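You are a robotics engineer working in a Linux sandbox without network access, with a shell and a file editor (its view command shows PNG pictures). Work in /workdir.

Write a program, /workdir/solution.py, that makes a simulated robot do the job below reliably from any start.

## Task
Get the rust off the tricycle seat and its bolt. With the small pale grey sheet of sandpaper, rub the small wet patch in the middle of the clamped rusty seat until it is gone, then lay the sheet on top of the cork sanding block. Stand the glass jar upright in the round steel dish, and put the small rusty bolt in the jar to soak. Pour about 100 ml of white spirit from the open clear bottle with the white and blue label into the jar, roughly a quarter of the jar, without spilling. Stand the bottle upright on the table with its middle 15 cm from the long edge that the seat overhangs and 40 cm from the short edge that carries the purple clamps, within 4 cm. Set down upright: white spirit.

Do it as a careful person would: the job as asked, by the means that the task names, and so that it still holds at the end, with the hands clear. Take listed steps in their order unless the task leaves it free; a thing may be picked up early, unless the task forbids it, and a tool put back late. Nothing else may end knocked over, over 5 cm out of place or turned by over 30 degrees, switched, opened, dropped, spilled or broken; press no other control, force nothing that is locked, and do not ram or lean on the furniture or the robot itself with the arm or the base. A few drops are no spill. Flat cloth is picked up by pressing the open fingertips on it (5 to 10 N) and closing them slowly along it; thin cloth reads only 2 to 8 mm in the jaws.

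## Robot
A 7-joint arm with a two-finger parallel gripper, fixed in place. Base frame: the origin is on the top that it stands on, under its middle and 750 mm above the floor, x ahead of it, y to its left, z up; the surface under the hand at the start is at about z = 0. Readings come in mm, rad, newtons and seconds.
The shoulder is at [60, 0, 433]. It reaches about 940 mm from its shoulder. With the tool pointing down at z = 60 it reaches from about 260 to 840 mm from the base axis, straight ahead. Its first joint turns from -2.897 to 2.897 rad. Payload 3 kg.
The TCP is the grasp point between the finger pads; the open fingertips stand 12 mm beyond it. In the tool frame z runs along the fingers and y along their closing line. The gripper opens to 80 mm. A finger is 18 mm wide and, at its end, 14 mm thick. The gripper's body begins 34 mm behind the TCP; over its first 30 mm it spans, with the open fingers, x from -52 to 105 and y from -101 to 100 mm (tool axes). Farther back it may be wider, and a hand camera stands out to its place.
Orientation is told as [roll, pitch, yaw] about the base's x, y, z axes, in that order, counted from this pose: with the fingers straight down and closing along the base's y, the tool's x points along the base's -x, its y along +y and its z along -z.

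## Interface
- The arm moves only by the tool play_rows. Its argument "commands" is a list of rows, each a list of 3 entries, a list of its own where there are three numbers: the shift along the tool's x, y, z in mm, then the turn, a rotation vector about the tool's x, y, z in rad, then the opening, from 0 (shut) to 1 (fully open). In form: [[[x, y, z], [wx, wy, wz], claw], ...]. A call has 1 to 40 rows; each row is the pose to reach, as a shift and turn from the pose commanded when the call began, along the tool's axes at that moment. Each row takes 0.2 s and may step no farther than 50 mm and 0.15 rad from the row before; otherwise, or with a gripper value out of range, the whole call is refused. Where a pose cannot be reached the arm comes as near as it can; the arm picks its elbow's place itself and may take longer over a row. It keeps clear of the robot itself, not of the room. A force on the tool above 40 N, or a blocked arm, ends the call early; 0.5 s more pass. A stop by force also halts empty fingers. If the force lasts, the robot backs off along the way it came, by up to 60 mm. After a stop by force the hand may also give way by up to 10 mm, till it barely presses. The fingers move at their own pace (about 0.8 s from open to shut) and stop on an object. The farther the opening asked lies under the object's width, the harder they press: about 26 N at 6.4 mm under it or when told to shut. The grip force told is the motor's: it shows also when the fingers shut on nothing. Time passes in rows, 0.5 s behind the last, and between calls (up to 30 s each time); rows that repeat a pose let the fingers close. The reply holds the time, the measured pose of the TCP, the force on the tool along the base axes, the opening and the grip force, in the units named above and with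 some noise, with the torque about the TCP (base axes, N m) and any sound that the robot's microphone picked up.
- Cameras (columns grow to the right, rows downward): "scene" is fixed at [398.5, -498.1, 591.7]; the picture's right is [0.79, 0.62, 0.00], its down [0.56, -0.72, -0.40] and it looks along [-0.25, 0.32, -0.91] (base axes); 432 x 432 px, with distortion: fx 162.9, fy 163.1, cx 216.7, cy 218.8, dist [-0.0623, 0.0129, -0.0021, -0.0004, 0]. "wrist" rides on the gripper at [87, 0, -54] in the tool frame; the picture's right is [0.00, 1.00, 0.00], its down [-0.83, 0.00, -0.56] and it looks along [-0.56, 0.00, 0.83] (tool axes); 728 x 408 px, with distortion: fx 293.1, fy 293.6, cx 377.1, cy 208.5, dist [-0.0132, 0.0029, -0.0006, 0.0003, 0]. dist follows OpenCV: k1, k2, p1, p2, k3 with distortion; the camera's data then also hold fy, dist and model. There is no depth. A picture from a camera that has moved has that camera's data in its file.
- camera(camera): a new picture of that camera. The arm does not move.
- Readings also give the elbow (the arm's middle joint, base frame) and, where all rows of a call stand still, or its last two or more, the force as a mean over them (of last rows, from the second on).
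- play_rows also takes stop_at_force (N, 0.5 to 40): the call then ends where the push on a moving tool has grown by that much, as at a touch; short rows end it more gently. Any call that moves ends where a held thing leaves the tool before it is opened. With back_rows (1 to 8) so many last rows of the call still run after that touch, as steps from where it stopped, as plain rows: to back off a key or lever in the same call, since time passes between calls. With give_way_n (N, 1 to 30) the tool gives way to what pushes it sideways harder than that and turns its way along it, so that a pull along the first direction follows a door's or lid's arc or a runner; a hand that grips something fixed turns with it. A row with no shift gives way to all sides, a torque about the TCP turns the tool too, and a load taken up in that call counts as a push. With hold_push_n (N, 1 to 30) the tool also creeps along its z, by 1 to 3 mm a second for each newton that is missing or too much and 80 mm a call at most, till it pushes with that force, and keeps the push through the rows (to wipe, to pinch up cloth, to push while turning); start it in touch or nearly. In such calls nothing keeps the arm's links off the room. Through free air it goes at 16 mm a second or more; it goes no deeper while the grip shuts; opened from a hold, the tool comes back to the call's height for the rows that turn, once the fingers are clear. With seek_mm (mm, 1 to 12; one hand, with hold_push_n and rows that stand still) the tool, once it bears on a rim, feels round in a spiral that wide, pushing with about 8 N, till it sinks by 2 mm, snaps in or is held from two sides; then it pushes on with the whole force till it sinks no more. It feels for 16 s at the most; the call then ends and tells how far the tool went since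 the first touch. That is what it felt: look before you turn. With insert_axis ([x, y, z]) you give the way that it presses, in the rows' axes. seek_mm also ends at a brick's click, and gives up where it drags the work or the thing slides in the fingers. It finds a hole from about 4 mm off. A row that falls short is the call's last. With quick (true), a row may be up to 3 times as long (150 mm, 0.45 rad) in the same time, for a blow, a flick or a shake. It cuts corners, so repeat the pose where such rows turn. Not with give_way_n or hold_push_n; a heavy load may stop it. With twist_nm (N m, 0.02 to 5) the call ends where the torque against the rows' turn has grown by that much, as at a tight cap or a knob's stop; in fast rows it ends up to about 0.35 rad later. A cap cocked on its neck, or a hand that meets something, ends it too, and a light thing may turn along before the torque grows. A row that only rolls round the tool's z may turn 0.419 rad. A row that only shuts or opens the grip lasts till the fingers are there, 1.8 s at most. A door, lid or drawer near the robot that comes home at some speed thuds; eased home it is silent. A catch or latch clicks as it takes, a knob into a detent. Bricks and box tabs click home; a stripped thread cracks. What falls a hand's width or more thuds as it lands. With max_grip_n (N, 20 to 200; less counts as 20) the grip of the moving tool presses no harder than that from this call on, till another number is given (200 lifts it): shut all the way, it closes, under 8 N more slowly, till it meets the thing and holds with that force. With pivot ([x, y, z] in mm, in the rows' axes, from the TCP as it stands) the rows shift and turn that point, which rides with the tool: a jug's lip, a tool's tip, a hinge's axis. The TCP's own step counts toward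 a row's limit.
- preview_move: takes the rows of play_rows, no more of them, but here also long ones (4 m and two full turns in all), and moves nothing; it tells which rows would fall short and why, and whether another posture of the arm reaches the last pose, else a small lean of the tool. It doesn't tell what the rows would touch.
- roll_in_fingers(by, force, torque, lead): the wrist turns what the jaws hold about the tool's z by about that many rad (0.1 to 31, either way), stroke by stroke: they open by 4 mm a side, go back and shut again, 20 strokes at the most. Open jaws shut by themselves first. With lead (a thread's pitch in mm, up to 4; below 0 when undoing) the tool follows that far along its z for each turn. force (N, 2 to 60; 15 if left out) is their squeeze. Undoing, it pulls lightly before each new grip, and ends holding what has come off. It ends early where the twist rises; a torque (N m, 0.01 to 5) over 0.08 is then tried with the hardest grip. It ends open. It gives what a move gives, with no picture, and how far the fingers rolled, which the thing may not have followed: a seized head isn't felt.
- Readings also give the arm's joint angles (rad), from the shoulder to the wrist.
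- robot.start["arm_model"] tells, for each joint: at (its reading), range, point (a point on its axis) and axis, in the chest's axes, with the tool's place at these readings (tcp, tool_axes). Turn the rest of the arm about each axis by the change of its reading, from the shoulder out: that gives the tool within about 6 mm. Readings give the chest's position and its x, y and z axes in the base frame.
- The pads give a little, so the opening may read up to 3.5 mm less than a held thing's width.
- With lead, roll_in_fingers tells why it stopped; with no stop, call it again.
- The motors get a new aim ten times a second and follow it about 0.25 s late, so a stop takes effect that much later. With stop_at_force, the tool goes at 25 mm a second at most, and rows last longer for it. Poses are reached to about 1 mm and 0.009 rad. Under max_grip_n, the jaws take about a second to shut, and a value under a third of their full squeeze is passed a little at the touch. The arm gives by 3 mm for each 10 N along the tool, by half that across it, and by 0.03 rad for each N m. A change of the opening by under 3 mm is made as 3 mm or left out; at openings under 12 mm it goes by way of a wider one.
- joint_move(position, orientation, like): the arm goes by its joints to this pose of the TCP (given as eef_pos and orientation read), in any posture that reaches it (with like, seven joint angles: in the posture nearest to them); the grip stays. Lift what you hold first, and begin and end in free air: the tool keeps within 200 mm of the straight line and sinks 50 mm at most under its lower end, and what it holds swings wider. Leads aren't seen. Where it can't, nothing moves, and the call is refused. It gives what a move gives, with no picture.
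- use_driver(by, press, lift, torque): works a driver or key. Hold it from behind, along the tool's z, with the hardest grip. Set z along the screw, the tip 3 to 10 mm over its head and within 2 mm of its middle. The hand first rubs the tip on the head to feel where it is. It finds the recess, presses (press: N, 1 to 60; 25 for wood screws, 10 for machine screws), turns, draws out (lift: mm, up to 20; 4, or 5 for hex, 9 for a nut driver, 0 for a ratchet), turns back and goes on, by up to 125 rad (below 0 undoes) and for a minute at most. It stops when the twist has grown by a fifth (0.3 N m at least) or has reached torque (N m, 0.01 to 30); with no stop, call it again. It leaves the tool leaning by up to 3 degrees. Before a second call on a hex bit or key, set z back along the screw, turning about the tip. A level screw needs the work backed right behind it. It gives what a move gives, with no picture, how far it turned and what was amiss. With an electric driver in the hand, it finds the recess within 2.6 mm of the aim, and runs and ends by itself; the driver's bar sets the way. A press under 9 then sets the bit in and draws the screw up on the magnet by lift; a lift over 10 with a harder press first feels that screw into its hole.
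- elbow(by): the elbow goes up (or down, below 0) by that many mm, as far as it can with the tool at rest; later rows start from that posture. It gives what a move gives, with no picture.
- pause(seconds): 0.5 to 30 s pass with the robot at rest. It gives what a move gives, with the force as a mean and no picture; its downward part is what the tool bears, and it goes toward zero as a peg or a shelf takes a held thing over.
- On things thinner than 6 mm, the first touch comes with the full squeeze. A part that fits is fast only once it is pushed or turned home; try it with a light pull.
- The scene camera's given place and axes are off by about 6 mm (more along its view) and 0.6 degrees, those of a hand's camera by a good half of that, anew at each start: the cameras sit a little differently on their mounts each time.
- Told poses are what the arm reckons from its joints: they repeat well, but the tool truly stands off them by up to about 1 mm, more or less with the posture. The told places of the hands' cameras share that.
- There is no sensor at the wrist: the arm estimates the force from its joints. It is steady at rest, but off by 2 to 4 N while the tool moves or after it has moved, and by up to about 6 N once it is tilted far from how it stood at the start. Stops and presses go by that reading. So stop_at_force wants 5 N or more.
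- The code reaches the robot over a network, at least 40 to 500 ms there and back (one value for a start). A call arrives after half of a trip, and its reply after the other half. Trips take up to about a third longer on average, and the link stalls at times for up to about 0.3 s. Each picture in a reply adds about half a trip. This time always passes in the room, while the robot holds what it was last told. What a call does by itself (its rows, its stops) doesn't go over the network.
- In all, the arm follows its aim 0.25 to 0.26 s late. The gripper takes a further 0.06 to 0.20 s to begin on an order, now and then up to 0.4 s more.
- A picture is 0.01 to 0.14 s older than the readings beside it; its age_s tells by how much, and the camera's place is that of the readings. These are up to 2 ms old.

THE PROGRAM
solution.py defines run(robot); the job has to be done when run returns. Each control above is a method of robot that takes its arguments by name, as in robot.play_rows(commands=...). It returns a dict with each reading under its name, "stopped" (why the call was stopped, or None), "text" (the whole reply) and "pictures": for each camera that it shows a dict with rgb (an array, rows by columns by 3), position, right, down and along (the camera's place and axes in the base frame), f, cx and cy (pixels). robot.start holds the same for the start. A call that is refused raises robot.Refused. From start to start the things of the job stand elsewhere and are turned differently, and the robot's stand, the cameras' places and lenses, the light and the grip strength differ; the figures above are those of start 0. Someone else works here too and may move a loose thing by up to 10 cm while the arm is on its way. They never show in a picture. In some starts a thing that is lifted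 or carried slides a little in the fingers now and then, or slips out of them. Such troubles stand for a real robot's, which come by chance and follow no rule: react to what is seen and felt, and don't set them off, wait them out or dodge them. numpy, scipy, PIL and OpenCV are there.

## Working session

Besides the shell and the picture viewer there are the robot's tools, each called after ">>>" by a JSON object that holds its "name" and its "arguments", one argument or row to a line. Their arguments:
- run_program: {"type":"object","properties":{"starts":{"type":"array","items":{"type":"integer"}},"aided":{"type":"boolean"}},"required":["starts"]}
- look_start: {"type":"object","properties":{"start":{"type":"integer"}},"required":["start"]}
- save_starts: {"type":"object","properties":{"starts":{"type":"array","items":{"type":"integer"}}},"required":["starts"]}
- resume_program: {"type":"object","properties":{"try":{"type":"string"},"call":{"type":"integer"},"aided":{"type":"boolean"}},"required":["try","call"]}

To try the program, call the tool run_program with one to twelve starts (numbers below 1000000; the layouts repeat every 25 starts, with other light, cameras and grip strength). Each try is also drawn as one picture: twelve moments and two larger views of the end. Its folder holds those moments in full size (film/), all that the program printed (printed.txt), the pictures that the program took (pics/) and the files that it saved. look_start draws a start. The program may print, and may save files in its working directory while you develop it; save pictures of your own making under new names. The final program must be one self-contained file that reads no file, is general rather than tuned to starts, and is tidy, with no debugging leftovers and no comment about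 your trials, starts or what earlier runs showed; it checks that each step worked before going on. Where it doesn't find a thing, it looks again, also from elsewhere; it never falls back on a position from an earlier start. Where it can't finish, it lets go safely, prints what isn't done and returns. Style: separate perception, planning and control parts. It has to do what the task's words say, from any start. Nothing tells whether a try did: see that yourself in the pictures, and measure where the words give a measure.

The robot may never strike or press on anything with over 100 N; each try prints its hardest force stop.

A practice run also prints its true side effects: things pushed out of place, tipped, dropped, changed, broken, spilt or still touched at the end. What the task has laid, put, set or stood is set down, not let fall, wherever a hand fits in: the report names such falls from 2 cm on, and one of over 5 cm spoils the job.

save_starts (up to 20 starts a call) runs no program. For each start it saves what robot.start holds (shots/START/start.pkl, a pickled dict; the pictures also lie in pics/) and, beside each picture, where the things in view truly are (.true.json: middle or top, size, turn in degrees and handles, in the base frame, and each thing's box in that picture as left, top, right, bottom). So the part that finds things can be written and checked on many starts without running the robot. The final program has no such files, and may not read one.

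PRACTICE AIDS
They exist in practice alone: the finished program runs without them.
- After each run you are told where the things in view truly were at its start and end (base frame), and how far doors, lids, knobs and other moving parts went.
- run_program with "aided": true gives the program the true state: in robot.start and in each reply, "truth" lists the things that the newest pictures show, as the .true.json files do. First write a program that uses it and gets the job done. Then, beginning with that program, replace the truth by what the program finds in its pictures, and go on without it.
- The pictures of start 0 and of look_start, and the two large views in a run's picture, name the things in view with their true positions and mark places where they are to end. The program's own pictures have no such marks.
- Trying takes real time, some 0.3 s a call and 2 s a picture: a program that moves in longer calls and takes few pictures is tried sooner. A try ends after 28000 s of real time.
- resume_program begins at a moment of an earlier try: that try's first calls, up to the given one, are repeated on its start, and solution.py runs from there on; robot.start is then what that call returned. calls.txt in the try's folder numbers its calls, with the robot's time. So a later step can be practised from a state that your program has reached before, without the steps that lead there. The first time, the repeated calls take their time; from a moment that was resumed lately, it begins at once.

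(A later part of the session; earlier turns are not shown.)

>>> {"name": "resume_program", "arguments": {
  "try": "026_start18",
  "call": 51,
  "aided": true
}}

```text
start 18: the program ran to its end; ended at 155 s after 36 calls; force stops 0; side effects: white spirit is still touched; picture: runs/027_start18/film.png
truly, at the start (base frame, mm): sandpaper middle [380.0, 270.0, 1.0], its own corners [[352.0, 307.0, 0.0], [371.0, 225.0, 0.0], [408.0, 233.0, 0.0], [389.0, 315.0, 0.0]], 100% lying open; sanding block middle [608.0, 259.0, 15.0], turned -113.0 degrees; glass jar middle [267.0, 430.0, 50.0], turned 8.0 degrees; steel parts dish middle [187.0, 169.0, 21.0], turned 94.0 degrees; rusty bolt middle [323.0, 208.0, 15.0], turned 168.0 degrees; white spirit bottle middle [533.0, 110.0, 122.0], turned -97.0 degrees
truly, at the end (base frame, mm): sandpaper middle [380.0, 270.0, 1.0], its own corners [[352.0, 307.0, 0.0], [371.0, 225.0, 0.0], [408.0, 233.0, 0.0], [389.0, 315.0, 0.0]], 100% lying open; sanding block middle [608.0, 259.0, 15.0], turned -113.0 degrees; glass jar middle [206.0, 175.0, 64.0], turned 22.0 degrees; steel parts dish middle [187.0, 169.0, 21.0], turned 94.0 degrees; white spirit bottle middle [196.0, 198.0, 257.0], turned -178.0 degrees; cordless drill middle [330.0, -118.0, 146.0], turned -90.0 degrees
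truly, parts that move: side clamp release lever turns from 0 (shut) to 12 (open) degrees: -0 at the start, -0 to -0 on the way, -0 at the end; side clamp jaw slides from 0 (shut) to 195 (open) mm: 45.6 at the start, 45.6 to 45.6 on the way, 45.6 at the end; side clamp trigger turns from 0 (shut) to 17 (open) degrees: -0 at the start, -0 to -0 on the way, -0 at the end; corner clamp release lever turns from 0 (shut) to 12 (open) degrees: -0 at the start, -0 to -0 on the way, -0 at the end; corner clamp jaw slides from 0 (shut) to 195 (open) mm: 45.6 at the start, 45.6 to 45.6 on the way, 45.6 at the end; corner clamp trigger turns from 0 (shut) to 17 (open) degrees: -0 at the start, -0 to -0 on the way, -0 at the end; lamp button slides from 0 (shut) to 4 (open) mm: -0 at the start, -0 to -0 on the way, -0 at the end; lamp head turns from -30 (shut) to 30 (open) degrees: 0 at the start, 0 to 0 on the way, 0 at the end
 0.21, 0.12] w 70.3 25.0  {'mean force': [-1.09, -0.34, -0.46]}
30 t 108.6 [179.0, 266.8, 199.5] F [-1.5, -1.2, -0.4] M [-0.08, 0.1, -0.05] w 70.3 25.1  {'mean force': [-1.52, -1.15, -0.43]}
50 t 113.9 [167.4, 299.4, 117.7] F [-2.1, 0.0, 0.3] M [0.02, 0.05, 0.17] w 70.3 25.3  {'mean force': [-2.12, 0.0, 0.29]}
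[{'name': 'glass jar', 'centre': [206.0, 175.0, 64.0], 'size': [86.0, 86.0, 100.0], 'yaw': 22.0, 'tilt': 0, 'foot_top_z': [14.0, 114.0]}, {'name': 'white spirit bottle', 'centre': [167.0, 282.0, 132.0], 'size': [76.0, 76.0, 243.0], 'yaw': -174.0, 'tilt': 50, 'foot_top_z': [16.0, 248.0]}]
60 t 118.1 [162.5, 311.3, 117.0] F [-2.4, -1.0, 1.2] M [0.01, -0.12, 0.06] w 70.3 24.9  {'mean force': [-2.31, -1.01, 1.18]}
66 t 122.1 [161.3, 316.2, 117.6] F [-2.5, -1.4, 1.5] M [-0.03, -0.21, -0.01] w 70.3 25.1  {'mean force': [-2.47, -1.41, 1.52]}
70 t 126.2 [159.2, 319.7, 119.8] F [-1.4, -0.2, 0.1] M [-0.12, -0.03, 0.24] w 70.3 24.9  {'mean force': [-1.45, -0.26, 0.01]}
73 t 130.0 [159.7, 320.8, 122.6] F [-1.4, -0.8, 0.4] M [-0.03, -0.01, 0.02] w 70.3 25.1  {'mean force': [-1.32, -0.77, 0.45]}
76 t 133.8 [158.6, 321.3, 126.0] F [-1.2, -0.9, -0.5] M [-0.18, 0.08, 0.02] w 70.3 25.0  {'mean force': [-1.25, -0.85, -0.49]}
78 t 137.7 [158.5, 322.6, 129.8] F [-2.3, 0.2, -0.4] M [-0.18, 0.15, 0.08] w 70.3 25.0  {'mean force': [-2.26, 0.21, -0.34]}
80 t 141.5 [159.0, 322.8, 133.1] F [-0.9, 0.0, 0.3] M [-0.18, 0.1, -0.01] w 70.3 25.3  {'mean force': [-0.91, 0.02, 0.2]}
82 t 145.4 [158.8, 323.6, 135.7] F [-1.4, 0.7, 0.1] M [-0.13, -0.01, 0.2] w 70.3 24.5  {'mean force': [-1.4, 0.73, 0.18]}
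84 t 149.2 [157.6, 323.7, 138.8] F [-2.3, 1.5, -0.2] M [-0.14, -0.03, 0.29] w 70.3 25.0  {'mean force': [-2.33, 1.59, -0.24]}
[{'name': 'glass jar', 'centre': [206.0, 175.0, 64.0], 'size': [86.0, 86.0, 100.0], 'yaw': 22.0, 'tilt': 0, 'foot_top_z': [14.0, 114.0]}, {'name': 'white spirit bottle', 'centre': [159.0, 301.0, 141.0], 'size': [76.0, 76.0, 243.0], 'yaw': -162.0, 'tilt': 84, 'foot_top_z': [80.0, 202.0]}]
clock: 149.2
eef_pos: [157.6, 323.7, 138.8]
orientation: [1.569, 0.103, 1.92]
force: [-2.3, 1.5, -0.2]
mean force: [-2.33, 1.59, -0.24]
moment: [-0.14, -0.03, 0.29]
gripper_width: 70.3
grip_force: 25.0
joint angles: [0.876, 0.878, 0.031, 1.979, 0.564, 1.798, -1.297]
elbow: [246.9, 228.9, 571.0]
chest position: [0.2, 0.1, 433.0]
chest axes: [[1.0, 0.0, 0.0], [0.0, 1.0, 0.0], [0.0, 0.0, 1.0]]
back t 154.8 [204.0, 200.7, 235.9] F [-1.3, 0.1, -0.4] M [-0.07, 0.1, 0.06] w 69.5 23.6
```

```bash
cd /workdir && ls && ls src runs/027_start18 runs/027_start18/pics
```

```text
__pycache__
build.py
crop.py
dev.py
dev2.py
geo.py
lib.py
mont.py
pics
ratio.py
runs
shots
solution.py
src
start0
strip.py
t1.py
t2.py
tab.py
tab2.py
v
runs/027_start18:
calls.txt
film
film.png
pics
printed.txt
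solution.py

runs/027_start18/pics:
066_wrist.json
066_wrist.png
075_wrist.json
075_wrist.png
078_wrist.json
078_wrist.png
082_wrist.json
082_wrist.png
085_wrist.json
085_wrist.png
089_wrist.json
089_wrist.png
092_wrist.json
092_wrist.png
096_wrist.json
096_wrist.png
099_wrist.json
099_wrist.png
103_wrist.json
103_wrist.png
106_wrist.json
106_wrist.png
107_scene.json
107_scene.png

src:
a_head.py
b_things.py
k_kin.py
p_plan.py
q_routes.py
r_arm.py
```

```bash
cd /workdir && cat src/a_head.py src/b_things.py src/k_kin.py src/r_arm.py
```

```text
import itertools
from dataclasses import dataclass, field

import cv2
import numpy as np
from scipy import ndimage
from scipy.optimize import brentq, least_squares, minimize
from scipy.spatial.transform import Rotation

UP = np.array([0.0, 0.0, 1.0])
TOOL_DOWN = np.diag([-1.0, 1.0, -1.0])
DEG = np.pi / 180


class Trouble(Exception):
    """A step did not work."""


def unit(v):
    v = np.asarray(v, float)
    return v / np.linalg.norm(v, axis=-1, keepdims=True)


def rotvec(matrix):
    return Rotation.from_matrix(matrix).as_rotvec()


def heading(angle):
    return np.stack([np.cos(angle), np.sin(angle), np.zeros_like(angle)], -1)


def bearing(v):
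    v = np.asarray(v, float)
    return np.arctan2(v[..., 1], v[..., 0])


def wrap(angle):
    return (angle + np.pi) % (2 * np.pi) - np.pi


def at_height(point, z):
    return np.array([point[0], point[1], z], float)


def apart(a, b):
    """Horizontal distance."""
    return float(np.hypot(a[0] - b[0], a[1] - b[1]))


def around(count):
    return np.arange(count) * 2 * np.pi / count


def pose(place, yaw, lean=0.0, roll=0.0):
    """A tool pose: the fingers lean from straight down toward yaw, and are rolled about themselves."""
    return np.array([*place, yaw, lean, roll], float)


def axes_of(poses):
    angles = np.asarray(poses, float)[..., 3:]
    flat = angles.reshape(-1, 3) * [1, -1, 1] + [0, np.pi, 0]
    return Rotation.from_euler("ZYZ", flat).as_matrix().reshape(*angles.shape, 3)


def shifted(tool_pose, shift):
    return tool_pose + np.r_[shift, 0, 0, 0]


def raised(tool_pose, height):
    return shifted(tool_pose, UP * height)
TIP = 12.0
FINGER_HALF_WIDTH = 9.0
WIPE_STROKE = 50.0
SHEET_SIZE = (85.0, 38.0)
BLOCK_SIZE = (110.0, 62.0, 30.0)
SEAT_TOP = 16.0
DISH_RADIUS, DISH_HEIGHT, DISH_FLOOR = 75.0, 42.0, 14.0
JAR_RADIUS, JAR_NECK, JAR_HEIGHT = 43.0, 38.5, 100.0
BOLT_HEIGHT = 29.0
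BOTTLE_RADIUS, BOTTLE_NECK, BOTTLE_HEIGHT = 38.0, 14.0, 243.0
BOTTLE_PROFILE = np.array([(0, 38), (150, 38), (160, 36), (180, 28), (200, 17), (210, 14), (243, 14)], float)
class Kinematics:
    """Forward and inverse kinematics of the arm, for many postures at once."""

    STRAIGHT_ELBOW = 0.47

    def __init__(self, start):
        model = start["arm_model"]
        chest = np.array(start["chest axes"], float)
        origin = np.array(start["chest position"], float)
        self.home = np.array(model["at"], float)
        self.low, self.high = np.array(model["range"], float).T
        self.points = origin + np.array(model["point"]) @ chest
        self.axes = unit(np.array(model["axis"]) @ chest)
        self.tcp = origin + np.array(model["tcp"]) @ chest
        self.tool = Rotation.from_matrix((np.array(model["tool_axes"]) @ chest).T).as_matrix()
        self.shoulder = self.points[0]
        self.cross = np.array([np.cross(np.eye(3), a) for a in self.axes])

    def forward(self, q):
        """Returns TCP, tool axes, and each joint's point and axis."""
        q = np.atleast_2d(q) - self.home
        count = len(q)
        rot, shift = np.tile(np.eye(3), (count, 1, 1)), np.zeros((count, 3))
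        points, axes = np.empty((count, 7, 3)), np.empty((count, 7, 3))
        for j, cross in enumerate(self.cross):
            points[:, j] = rot @ self.points[j] + shift
            axes[:, j] = rot @ self.axes[j]
            angle = q[:, j, None, None]
            rot = rot @ (np.eye(3) + np.sin(angle) * cross + (1 - np.cos(angle)) * (cross @ cross))
            shift = points[:, j] - rot @ self.points[j]
        return rot @ self.tcp + shift, rot @ self.tool, points, axes

    def solve(self, q, place, axes, rounds=25, margin=0.0):
        """Damped least squares from postures q to the poses; returns postures and misses in mm."""
        q = np.array(np.atleast_2d(q), float)
        lever = 300.0
        for step in range(rounds + 1):
            tcp, tool, points, joint_axes = self.forward(q)
            error = np.hstack([(place - tcp) / lever, rotvec(axes @ tool.transpose(0, 2, 1))])
            miss = lever * np.linalg.norm(error, axis=1)
            if step == rounds or miss.max() < 0.05:
                return q, miss
            jac = np.concatenate([np.cross(joint_axes, tcp[:, None] - points) / lever, joint_axes], 2)
            for _ in range(2):
                gram = jac.transpose(0, 2, 1) @ jac + 1e-3 * np.eye(6)
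                change = (jac @ np.linalg.solve(gram, error[..., None]))[..., 0]
                blocked = (((q <= self.low + margin) & (change < 0))
                           | ((q >= self.high - margin) & (change > 0)))
                if not blocked.any():
                    break
                jac = jac * ~blocked[..., None]
            change /= np.maximum(1, np.abs(change).max(1, keepdims=True) / 0.5)
            q = np.clip(q + change, self.low + margin, self.high - margin)

    def ease(self, q):
        """1 or more where no joint is near its end and elbow and wrist are bent; 0 where that is lost."""
        slack = np.minimum(q - self.low, self.high - q).min(-1)
        return np.min([slack / 0.3, 0.1 + (q[:, 3] - self.STRAIGHT_ELBOW) / 0.5, 0.1 + q[:, 5] / 0.45], 0)

    def postures(self, poses):
        """Several postures for each pose; returns the poses' indices and the postures."""
        seeds = np.array([(swing, 0.3, -swing, 1.9, twist, 1.2, roll) for swing in (-0.6, 0.0, 0.6)
                          for twist in (-1.6, 0.0, 1.6) for roll in (-2.3, 0.6)])
        indices = np.repeat(np.arange(len(poses)), len(seeds))
        q = np.tile(seeds, (len(poses), 1))
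        q[:, 0] += bearing(poses[indices, :3] - self.shoulder)
        q, miss = self.solve(q, poses[indices, :3], axes_of(poses[indices]), 30, 0.25)
        kept = []
        for k in np.flatnonzero(miss < 1):
            if all(indices[j] != indices[k] or np.abs(q[j] - q[k]).max() > 0.3 for j in kept[-len(seeds):]):
                kept.append(k)
        return indices[kept], q[kept]
class Arm:
    """Drives the robot through poses and keeps its newest readings."""

    FULL_OPENING = 80.0

    def __init__(self, robot):
        self.robot = robot
        self.reading = robot.start
        self.angles = np.array([robot.start["orientation"][2], 0.0, 0.0])
        self.opening = self.FULL_OPENING

    @property
    def place(self):
        return np.array(self.reading["eef_pos"], float)

    @property
    def axes(self):
        return Rotation.from_euler("xyz", self.reading["orientation"]).as_matrix() @ TOOL_DOWN

    @property
    def pose(self):
        return np.r_[self.place, self.angles]

    @property
    def joints(self):
        return np.array(self.reading["joint angles"], float)

    @property
    def width(self):
        return self.reading["gripper_width"]

    def rows(self, poses, openings=None, **options):
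        """One row for each pose. Returns why the call was stopped, or None."""
        poses = np.atleast_2d(poses)
        openings = np.broadcast_to(self.opening if openings is None else openings, len(poses))
        place, axes = self.place, self.axes
        commands = [[(axes.T @ (row[:3] - place)).tolist(), rotvec(axes.T @ turned).tolist(),
                     float(opening / self.FULL_OPENING)]
                    for row, turned, opening in zip(poses, axes_of(poses), openings)]
        self.reading = self.robot.play_rows(commands=commands, **options)
        self.opening = openings[-1]
        passed = np.vstack([np.r_[place, self.angles], poses])[::-1]
        self.angles = passed[np.linalg.norm(rotvec(self.axes.T @ axes_of(passed)), axis=1).argmin(), 3:]
        return self.reading["stopped"]

    def follow(self, waypoints, step=40.0, turn=0.12, **options):
        """Goes through the waypoints by at most step mm and turn rad a row, starting and ending softly."""
        path = np.vstack([self.pose, waypoints])
        change = np.diff(path, axis=0)
        time = np.r_[0, np.cumsum(np.maximum(np.linalg.norm(change[:, :3], axis=1) / step,
                                             np.abs(change[:, 3:]).sum(1) / turn) + 1e-6)]
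        count = int(np.ceil(time[-1])) + 1
        paces = np.r_[0.5, np.ones(count - 2), 0.5]
        moments = np.cumsum(paces) / paces.sum() * time[-1]
        poses = np.array([np.interp(moments, time, column) for column in path.T]).T
        for part in np.array_split(poses, (count + 39) // 40):
            stopped = self.rows(part, **options)
            if stopped:
                return stopped
            if np.linalg.norm(self.place - part[-1, :3]) > 12 and "hold_push_n" not in options:
                return "the arm fell short"
        return None

    def move(self, *waypoints, **pace):
        stopped = self.follow(np.vstack(waypoints), **pace)
        if stopped:
            raise Trouble(f"a move was stopped: {stopped}")

    def jump(self, tool_pose, posture):
        orientation = Rotation.from_matrix(axes_of(tool_pose) @ TOOL_DOWN).as_euler("xyz")
        self.reading = self.robot.joint_move(position=tool_pose[:3].tolist(), orientation=orientation.tolist(),
                                             like=posture.tolist())
        self.angles = tool_pose[3:]

    def enter(self, plan, **pace):
        """Brings the tool to the first pose of the plan's route."""
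        self.move(plan.transit, **pace)
        if plan.entry is not None:
            self.jump(plan.route[0], plan.entry)
            plan.route = plan.route[1:]
            self.move(plan.route[0], **pace)

    def grip(self, opening):
        self.rows(self.pose, opening)

    def pause(self, seconds):
        self.reading = self.robot.pause(seconds=seconds)

    def picture(self):
        return self.robot.camera(camera="wrist")["pictures"]["wrist"]
```

```bash
cd /workdir && cat src/p_plan.py src/q_routes.py
```

```text
@dataclass
class Solid:
    """An upright cylinder, ring or rounded box to keep clear of."""
    place: np.ndarray
    radius: float
    top: float
    half: tuple = (0.0, 0.0)
    yaw: float = 0.0
    wall: float = np.inf

    def distance(self, points):
        x, y = points[..., 0] - self.place[0], points[..., 1] - self.place[1]
        cos, sin = np.cos(self.yaw), np.sin(self.yaw)
        side = np.hypot(np.maximum(np.abs(x * cos + y * sin) - self.half[0], 0),
                        np.maximum(np.abs(y * cos - x * sin) - self.half[1], 0)) - self.radius
        side = np.maximum(side, -side - self.wall)
        over = points[..., 2] - self.top
        return np.hypot(np.maximum(side, 0), np.maximum(over, 0)) + np.minimum(np.maximum(side, over), 0)


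STAND_PLATE = Solid(np.array([-22.0, 48.0]), 0.0, 100.0, (173.0, 171.0))
STAND_MAST = Solid(np.array([-160.0, 180.0]), 35.0, 2000.0)
ARM_TRUNK = Solid(np.array([60.0, 0.0]), 85.0, 500.0)


@dataclass
class Stage:
    """Alternative routes for one piece of work, with what is carried and what is in the way."""
    routes: np.ndarray
    solids: list
    costs: np.ndarray = 0.0
    load: np.ndarray = field(default_factory=lambda: np.zeros((0, 4)))
    heights: tuple = (0.0, 200.0, 340.0)
    margin: float = 25.0
    may_jump: bool = True


@dataclass
class Plan:
    """A chosen route and the way to it: by the transit's waypoints, or by the joints to entry."""
    index: int
    route: np.ndarray
    posture: np.ndarray
    mark: float = 0.0
    transit: np.ndarray = None
    entry: np.ndarray = None
    before: "Plan" = None


def hand_spheres():
    """The gripper, its camera and the arm's last link, as (x, y, z, radius) in tool axes."""
    body = [(x * side, y, z, 0) for x, z in ((24, -34), (30, -70), (30, -105))
            for side in (-1, 1) for y in np.linspace(-101, 101, 9)]
    camera = [(x, y, z, 0) for x in (60, 110) for y in (-18, 18) for z in (-50, -85)]
    box = [(-52, y, z, 0) for y in (-20, 20) for z in (-50, -85)]
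    link = [(0, 0, -130, 48), (0, 0, -170, 50), (0, -60, -132, 32), (0, 0, -225, 55)]
    return np.array(body + camera + box + link, float)


class Planner:
    """Chooses routes and postures that keep the arm in reach, off its joint ends and off the room."""

    HAND = hand_spheres()
    LEAST_CLEARANCE = 3.0
    JUMP_HEIGHT = 340.0
    HIGH_REACH = (320.0, 720.0)
    BEAM = 12
    GOOD_MARK = 1.1

    def __init__(self, kinematics):
        self.kin = kinematics
        self.clutter = None

    def clearance(self, q, stage):
        tcp, tool, points, axes = self.kin.forward(q)
        spheres = np.vstack([self.HAND, stage.load])
        wrist = points[:, 4, None] + np.array([-40.0, 0, 40.0])[:, None] * axes[:, 5, None]
        share = np.linspace(0, 0.8, 5)[:, None]
        forearm = points[:, 3, None] * (1 - share) + points[:, 4, None] * share
        centres = np.concatenate([tcp[:, None] + spheres[:, :3] @ tool.transpose(0, 2, 1), wrist, forearm], 1)
        radii = np.r_[spheres[:, 3], [55.0] * 3, [75.0] * 5]
        distance = centres[..., 2].copy()
        distance[:, len(self.HAND):len(spheres)] = np.inf
        for solid in [*stage.solids, STAND_PLATE, STAND_MAST] + [self.clutter] * (self.clutter is not None):
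            distance = np.minimum(distance, solid.distance(centres))
        distance[:, :-5] = np.minimum(distance[:, :-5], ARM_TRUNK.distance(centres[:, :-5]))
        return (distance - radii).min(1)

    def rate(self, q, stage):
        """A mark of up to 1 for each posture; at 0 or below it cannot be used."""
        room = (self.clearance(q, stage) - self.LEAST_CLEARANCE) / stage.margin
        return np.minimum(np.minimum(room, self.kin.ease(q)), 1)

    def trace(self, q, routes, stage):
        """Follows the routes from postures q; returns the last postures and a mark for each route."""
        q, least, total, count = q.copy(), np.ones(len(q)), np.ones(len(q)), np.ones(len(q))
        for leg in range(routes.shape[1] - 1):
            first, change = routes[:, leg], routes[:, leg + 1] - routes[:, leg]
            steps = np.ceil(np.maximum(np.linalg.norm(change[:, :3], axis=1) / 25,
                                       np.abs(change[:, 3:]).max(1) / 0.15))
            for step in range(1, int(steps.max()) + 1):
                live = np.flatnonzero((least > 0) & (steps >= step))
                if len(live):
                    here = first[live] + change[live] * step / steps[live, None]
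                    q[live], miss = self.kin.solve(q[live], here[:, :3], axes_of(here), 3)
                    marks = np.where(miss < 3, self.rate(q[live], stage), -1)
                    least[live] = np.minimum(least[live], marks)
                    total[live] += marks
                    count[live] += 1
        return q, np.where(least > 0, least + 0.5 * total / count, -1)

    def swing(self, first, last, height, long_way):
        """Waypoints from pose to pose: up to a height, round the shoulder, and down."""
        hub = self.kin.shoulder[:2]
        ends = np.array([first, last])
        angles = bearing(ends[:, :2] - hub)
        twist = wrap(ends[1, 3] - ends[0, 3] - angles[1] + angles[0])
        ends[1, 3] = ends[0, 3] + angles[1] - angles[0] + twist - long_way * np.copysign(2 * np.pi, twist)
        way = np.linspace(ends[0], ends[1], 6)
        radii = np.linspace(*np.linalg.norm(ends[:, :2] - hub, axis=1), 6)
        if height > ends[:, 2].min():
            radii = np.clip(radii, *self.HIGH_REACH)
        way[:, :2] = hub + radii[:, None] * heading(np.linspace(*angles, 6))[:, :2]
        way[:, 2] = np.maximum(way[:, 2], height)
        return np.vstack([ends[0], way, ends[1]])

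    def by_rows(self, plans, stage):
        """All ways to go on from the end of one of the plans through a route of the stage."""
        options = []
        for plan, index, long_way in itertools.product(plans, range(len(stage.routes)), (0, 1)):
            first, last = plan.route[-1], stage.routes[index][0]
            for height in {max(height, min(first[2], last[2])) for height in stage.heights}:
                transit = self.swing(first, last, height, long_way)
                if abs(transit[-1, 3] - transit[0, 3]) < 1.7 * np.pi:
                    route = stage.routes[index] + (transit[-1] - last)
                    options.append(Plan(index, route, plan.posture, plan.mark, transit, before=plan))
        q, marks = self.trace(np.array([plan.posture for plan in options]),
                              np.array([np.vstack([plan.transit, plan.route]) for plan in options]), stage)
        for plan, posture, mark in zip(options, q, marks):
            change = np.abs(np.diff(plan.transit, axis=0))
            plan.posture = posture
            plan.mark += mark - change[:, :3].sum() / 8000 - change[:, 3:].sum() / 60
        return [plan for plan, mark in zip(options, marks) if mark > 0]

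    def aloft(self, poses):
        """The poses, moved to where the arm is free to change its posture."""
        poses = poses.copy()
        outward = poses[..., :2] - self.kin.shoulder[:2]
        radius = np.linalg.norm(outward, axis=-1, keepdims=True)
        poses[..., :2] += outward * (np.clip(radius, *self.HIGH_REACH) / radius - 1)
        poses[..., 2] = np.maximum(poses[..., 2], self.JUMP_HEIGHT)
        return poses

    def by_joints(self, start, stage):
        """All ways to rise, change posture high above the bench, and go down through a route."""
        here = start.route[-1]
        top = self.aloft(here)
        upright = np.r_[top[:4], 0.0, top[5]]
        rises = np.array([[here, via, end] for end in (top, upright) for via in (
            np.r_[here[:2], top[2:]], here, np.r_[top[:2], here[2:]], np.r_[end[:2], here[2] + 40, end[3:]])])
        q, marks = self.trace(np.tile(start.posture, (len(rises), 1)), rises, stage)
        best = np.argmax(marks - 0.02 * np.arange(len(rises)))
        rise, risen = rises[best], q[best]
        if marks[best] <= 0:
            return []
        routes = np.concatenate([stage.routes[:, :1], stage.routes], 1)
        routes[:, 0] = self.aloft(routes[:, 0])
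        indices, entries = self.kin.postures(routes[:, 0])
        if not len(indices):
            return []
        q, marks = self.trace(entries, routes[indices], stage)
        for share in np.linspace(0.1, 0.9, 9):
            marks[self.clearance(risen + share * (entries - risen), stage) < 20] = -1
        effort = 0.25 + np.abs(entries - risen).sum(1) / 60
        return [Plan(index, routes[index], q[k], start.mark + marks[k] - effort[k], rise, entries[k], start)
                for k, index in enumerate(indices) if marks[k] > 0]

    def search(self, start, stages):
        """How many of the stages can be done one after another, and the best plan for the last of them."""
        beam = [start]
        for depth, stage in enumerate(stages):
            plans = self.by_rows(beam, stage)
            if stage.may_jump:
                plans += [plan for before in beam[:2] for plan in self.by_joints(before, stage)]
            if not plans:
                return depth, beam[0]
            costs = np.broadcast_to(stage.costs, len(stage.routes))
            for plan in plans:
                plan.mark -= costs[plan.index]
            beam = []
            for plan in sorted(plans, key=lambda plan: -plan.mark):
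                if len(beam) < self.BEAM and all(np.abs(plan.posture - kept.posture).max() > 0.25 for kept in beam):
                    beam.append(plan)
        return len(stages), beam[0]

    def choose(self, here, q, ways):
        """Of several ways, each a list of stages, the index of the best and the plan for its first stage."""
        start = Plan(-1, here[None], q)
        results = []
        for stages in ways:
            results.append(self.search(start, stages))
            if results[-1][1].mark > self.GOOD_MARK * len(stages):
                break
        way = max(range(len(results)), key=lambda k: (results[k][0], results[k][1].mark))
        depth, plan = results[way]
        if depth == 0:
            raise Trouble("there is no clear way for the arm")
        while plan.before is not start:
            plan = plan.before
        return way, plan
class BottleHold:
    """The bottle in a level grip round its body, with the camera on top."""

    DEPTH = 6.0

    def __init__(self, height=100.0):
        self.height = height

    @property
    def spheres(self):
        body = [(z - self.height, 0, self.DEPTH, np.interp(z, *BOTTLE_PROFILE.T))
                for z in np.arange(30.0, BOTTLE_HEIGHT, 20.0)]
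        foot = [(-self.height, BOTTLE_RADIUS * np.cos(a), self.DEPTH + BOTTLE_RADIUS * np.sin(a), 0)
                for a in around(12)]
        return np.array(body + foot)

    def upright(self, foot, yaw):
        return pose(foot - heading(yaw) * self.DEPTH + UP * self.height, yaw, np.pi / 2, np.pi)

    def take(self, bottle, solids):
        routes = []
        for yaw in around(24):
            grasp = self.upright(bottle, yaw)
            back = shifted(grasp, -heading(yaw) * 70)
            routes.append([raised(back, 120), back, grasp, raised(grasp, 15)])
        return Stage(np.array(routes), solids)

    def pour(self, jar, solids):
        """The stage, and the path behind each of its routes."""
        low = [solid for solid in solids + [STAND_PLATE] if solid.top < JAR_HEIGHT + DISH_HEIGHT]
        paths = [PourPath(self, jar, yaw, side, low) for yaw in around(36) for side in (1, -1)]
        tipping = np.array([path.at(PourPath.TILTS[::2]) for path in paths])
        costs = [(np.interp(75 * DEG, path.TILTS, path.heights) - 140) / 60 for path in paths]
        routes = np.concatenate([tipping, tipping[:, -2::-1]], 1)
        return Stage(routes, solids, costs, self.spheres, (0, 230), 10, False), paths

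    def stand(self, goal, solids):
        spots = [goal] + [goal + heading(angle) * 18 for angle in around(6)]
        spot = max(spots, key=lambda spot: min([solid.distance(spot) for solid in solids] + [BOTTLE_RADIUS + 20])
                   - 0.1 * apart(spot, goal))
        routes = []
        for yaw in around(24):
            down = self.upright(spot, yaw)
            routes.append([raised(down, 20), down])
        return Stage(np.array(routes), solids, 0.0, self.spheres, (130, 170, 230), 15, False)


class PourPath:
    """Poses that tip the bottle to one side with its lip over the jar, as low as there is room for."""

    TILTS = np.arange(0, 105, 5) * DEG
    LIP_SHORT_OF_MIDDLE = 12.0
    GAP = 14.0

    def __init__(self, hold, jar, yaw, side, solids):
        self.yaw, self.side = yaw, side
        self.lip = np.array([BOTTLE_HEIGHT - hold.height, side * BOTTLE_NECK, hold.DEPTH])
        self.aim = at_height(jar, 0) - heading(yaw - side * np.pi / 2) * self.LIP_SHORT_OF_MIDDLE
        spheres = np.vstack([Planner.HAND, hold.spheres])
        radii = spheres[:, 3]
        self.heights = np.zeros(len(self.TILTS))
        poses = self.at(self.TILTS)
        centres = poses[:, None, :3] + spheres[:, :3] @ axes_of(poses).transpose(0, 2, 1)
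        needed = radii - centres[..., 2]
        for solid in solids:
            beside = np.maximum(solid.distance(centres * [1, 1, 0]) - self.GAP, 0)
            over = solid.top + np.sqrt(np.maximum(radii ** 2 - beside ** 2, 0)) - centres[..., 2]
            needed = np.where(beside <= radii, np.maximum(needed, over), needed)
        lowest = np.maximum.accumulate(needed.max(1)[::-1])[::-1] + self.GAP
        self.heights = np.maximum(lowest, np.interp(self.TILTS, [10 * DEG, 40 * DEG], [lowest[0], 0]))

    def at(self, tilts):
        tilts = np.atleast_1d(tilts)
        poses = np.array([pose(self.aim + UP * np.interp(tilt, self.TILTS, self.heights),
                               self.yaw, np.pi / 2, np.pi + self.side * tilt) for tilt in tilts])
        poses[:, :3] -= axes_of(poses) @ self.lip
        return poses

    def between(self, first, last):
        return self.at(np.linspace(first, last, int(abs(last - first) / (5 * DEG)) + 2))


def outward(place):
    return float(bearing(place[:2] - ARM_TRUNK.place))


class SheetHold:
    """The sheet pinched into a fold; the fingers lean about their closing line, askew to the sheet's length."""

    def __init__(self, lean=0.0, skew=0.0):
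        self.lean, self.skew = lean, skew
        self.span = 50.0 if abs(skew) < 20 * DEG else 36.0

    def on(self, point, yaw):
        """The pose with the lowest edge of the fingertips on the point."""
        angles = pose(np.zeros(3), yaw, self.lean)
        edge = np.array([FINGER_HALF_WIDTH * np.sign(self.lean), 0, TIP])
        return shifted(angles, point - axes_of(angles) @ edge)

    def pinch(self, sheet, solids):
        yaws = sheet.yaw + self.skew + np.array([-1, 1]) * np.pi / 2
        routes = [[raised(self.on(sheet.place, yaw), z) for z in (110, 0, 60)] for yaw in yaws]
        return Stage(np.array(routes), solids, abs(self.lean) + 1.5 * abs(self.skew), margin=15)

    def wipe(self, patch, solids):
        routes = []
        for yaw, way in itertools.product(outward(patch) + around(12), (1, -1)):
            touch = self.on(patch, yaw)
            end = shifted(touch, heading(yaw) * way * WIPE_STROKE)
            routes.append([raised(touch, 70), touch, end, raised(end, 70)])
        return Stage(np.array(routes), solids, margin=15)

    def lay(self, block, solids):
        top = at_height(block.place, BLOCK_SIZE[2])
        yaws = block.yaw + self.skew + np.array([-1, 1]) * np.pi / 2
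        turns = np.array([0, -20, 20, -40, 40]) * DEG
        routes = [[raised(self.on(top, yaw + turn), z) for z in (90, 0, 90)] for turn in turns for yaw in yaws]
        return Stage(np.array(routes), solids, np.repeat(np.abs(turns), 2) * 2, margin=15)


class JarHold:
    """The jar held by the wall of its neck, to one side of the fingers."""

    GRIP_RADIUS = 36.5
    GRIP_HEIGHT = 96.0

    def __init__(self, side, lean):
        self.side, self.lean = side, lean

    def at(self, foot, yaw):
        wall = foot + heading(yaw + self.side * np.pi / 2) * self.GRIP_RADIUS
        return pose(wall + UP * self.GRIP_HEIGHT, yaw, self.lean)

    @property
    def spheres(self):
        tool = self.at(np.zeros(3), 0.0)
        ring = np.vstack([heading(around(16)) * JAR_RADIUS + UP * z for z in (0, 35, 70)])
        return np.c_[(ring - tool[:3]) @ axes_of(tool), np.zeros(len(ring))]

    def take(self, jar, solids):
        routes = [[raised(self.at(jar, yaw), z) for z in (80, 0, 25)] for yaw in around(12)]
        return Stage(np.array(routes), solids, 0.6 * abs(self.lean))

    def stand(self, spot, solids):
        routes = [[raised(self.at(spot, yaw), z) for z in (DISH_HEIGHT + 18, 0)] for yaw in around(18)]
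        return Stage(np.array(routes), solids, load=self.spheres, heights=(0, 220, 360), margin=8, may_jump=False)


class BoltHold:
    """The standing bolt held by the top of its shank."""

    def __init__(self, lean):
        self.lean = lean

    def at(self, foot, yaw):
        angles = pose(np.zeros(3), yaw, self.lean)
        pad = np.array([4.0 * np.sign(self.lean), 0, TIP - 6])
        return shifted(angles, foot + UP * BOLT_HEIGHT - axes_of(angles) @ pad)

    def take(self, bolt, solids):
        routes = [[raised(self.at(bolt, yaw), z) for z in (80, 0, 50)] for yaw in around(12)]
        return Stage(np.array(routes), solids, 1.2 * abs(self.lean), margin=15)

    def drop(self, jar, solids):
        palm = 34 * np.cos(self.lean) - 24 * np.sin(abs(self.lean))
        lowest = jar[2] + JAR_HEIGHT - min(palm - 4, 25)
        routes = []
        for yaw in around(12):
            inside = at_height(self.at(jar, yaw), lowest)
            routes.append([pose(inside + UP * z, yaw, self.lean) for z in (75, 0, 75)])
        return Stage(np.array(routes), solids, margin=15)
```

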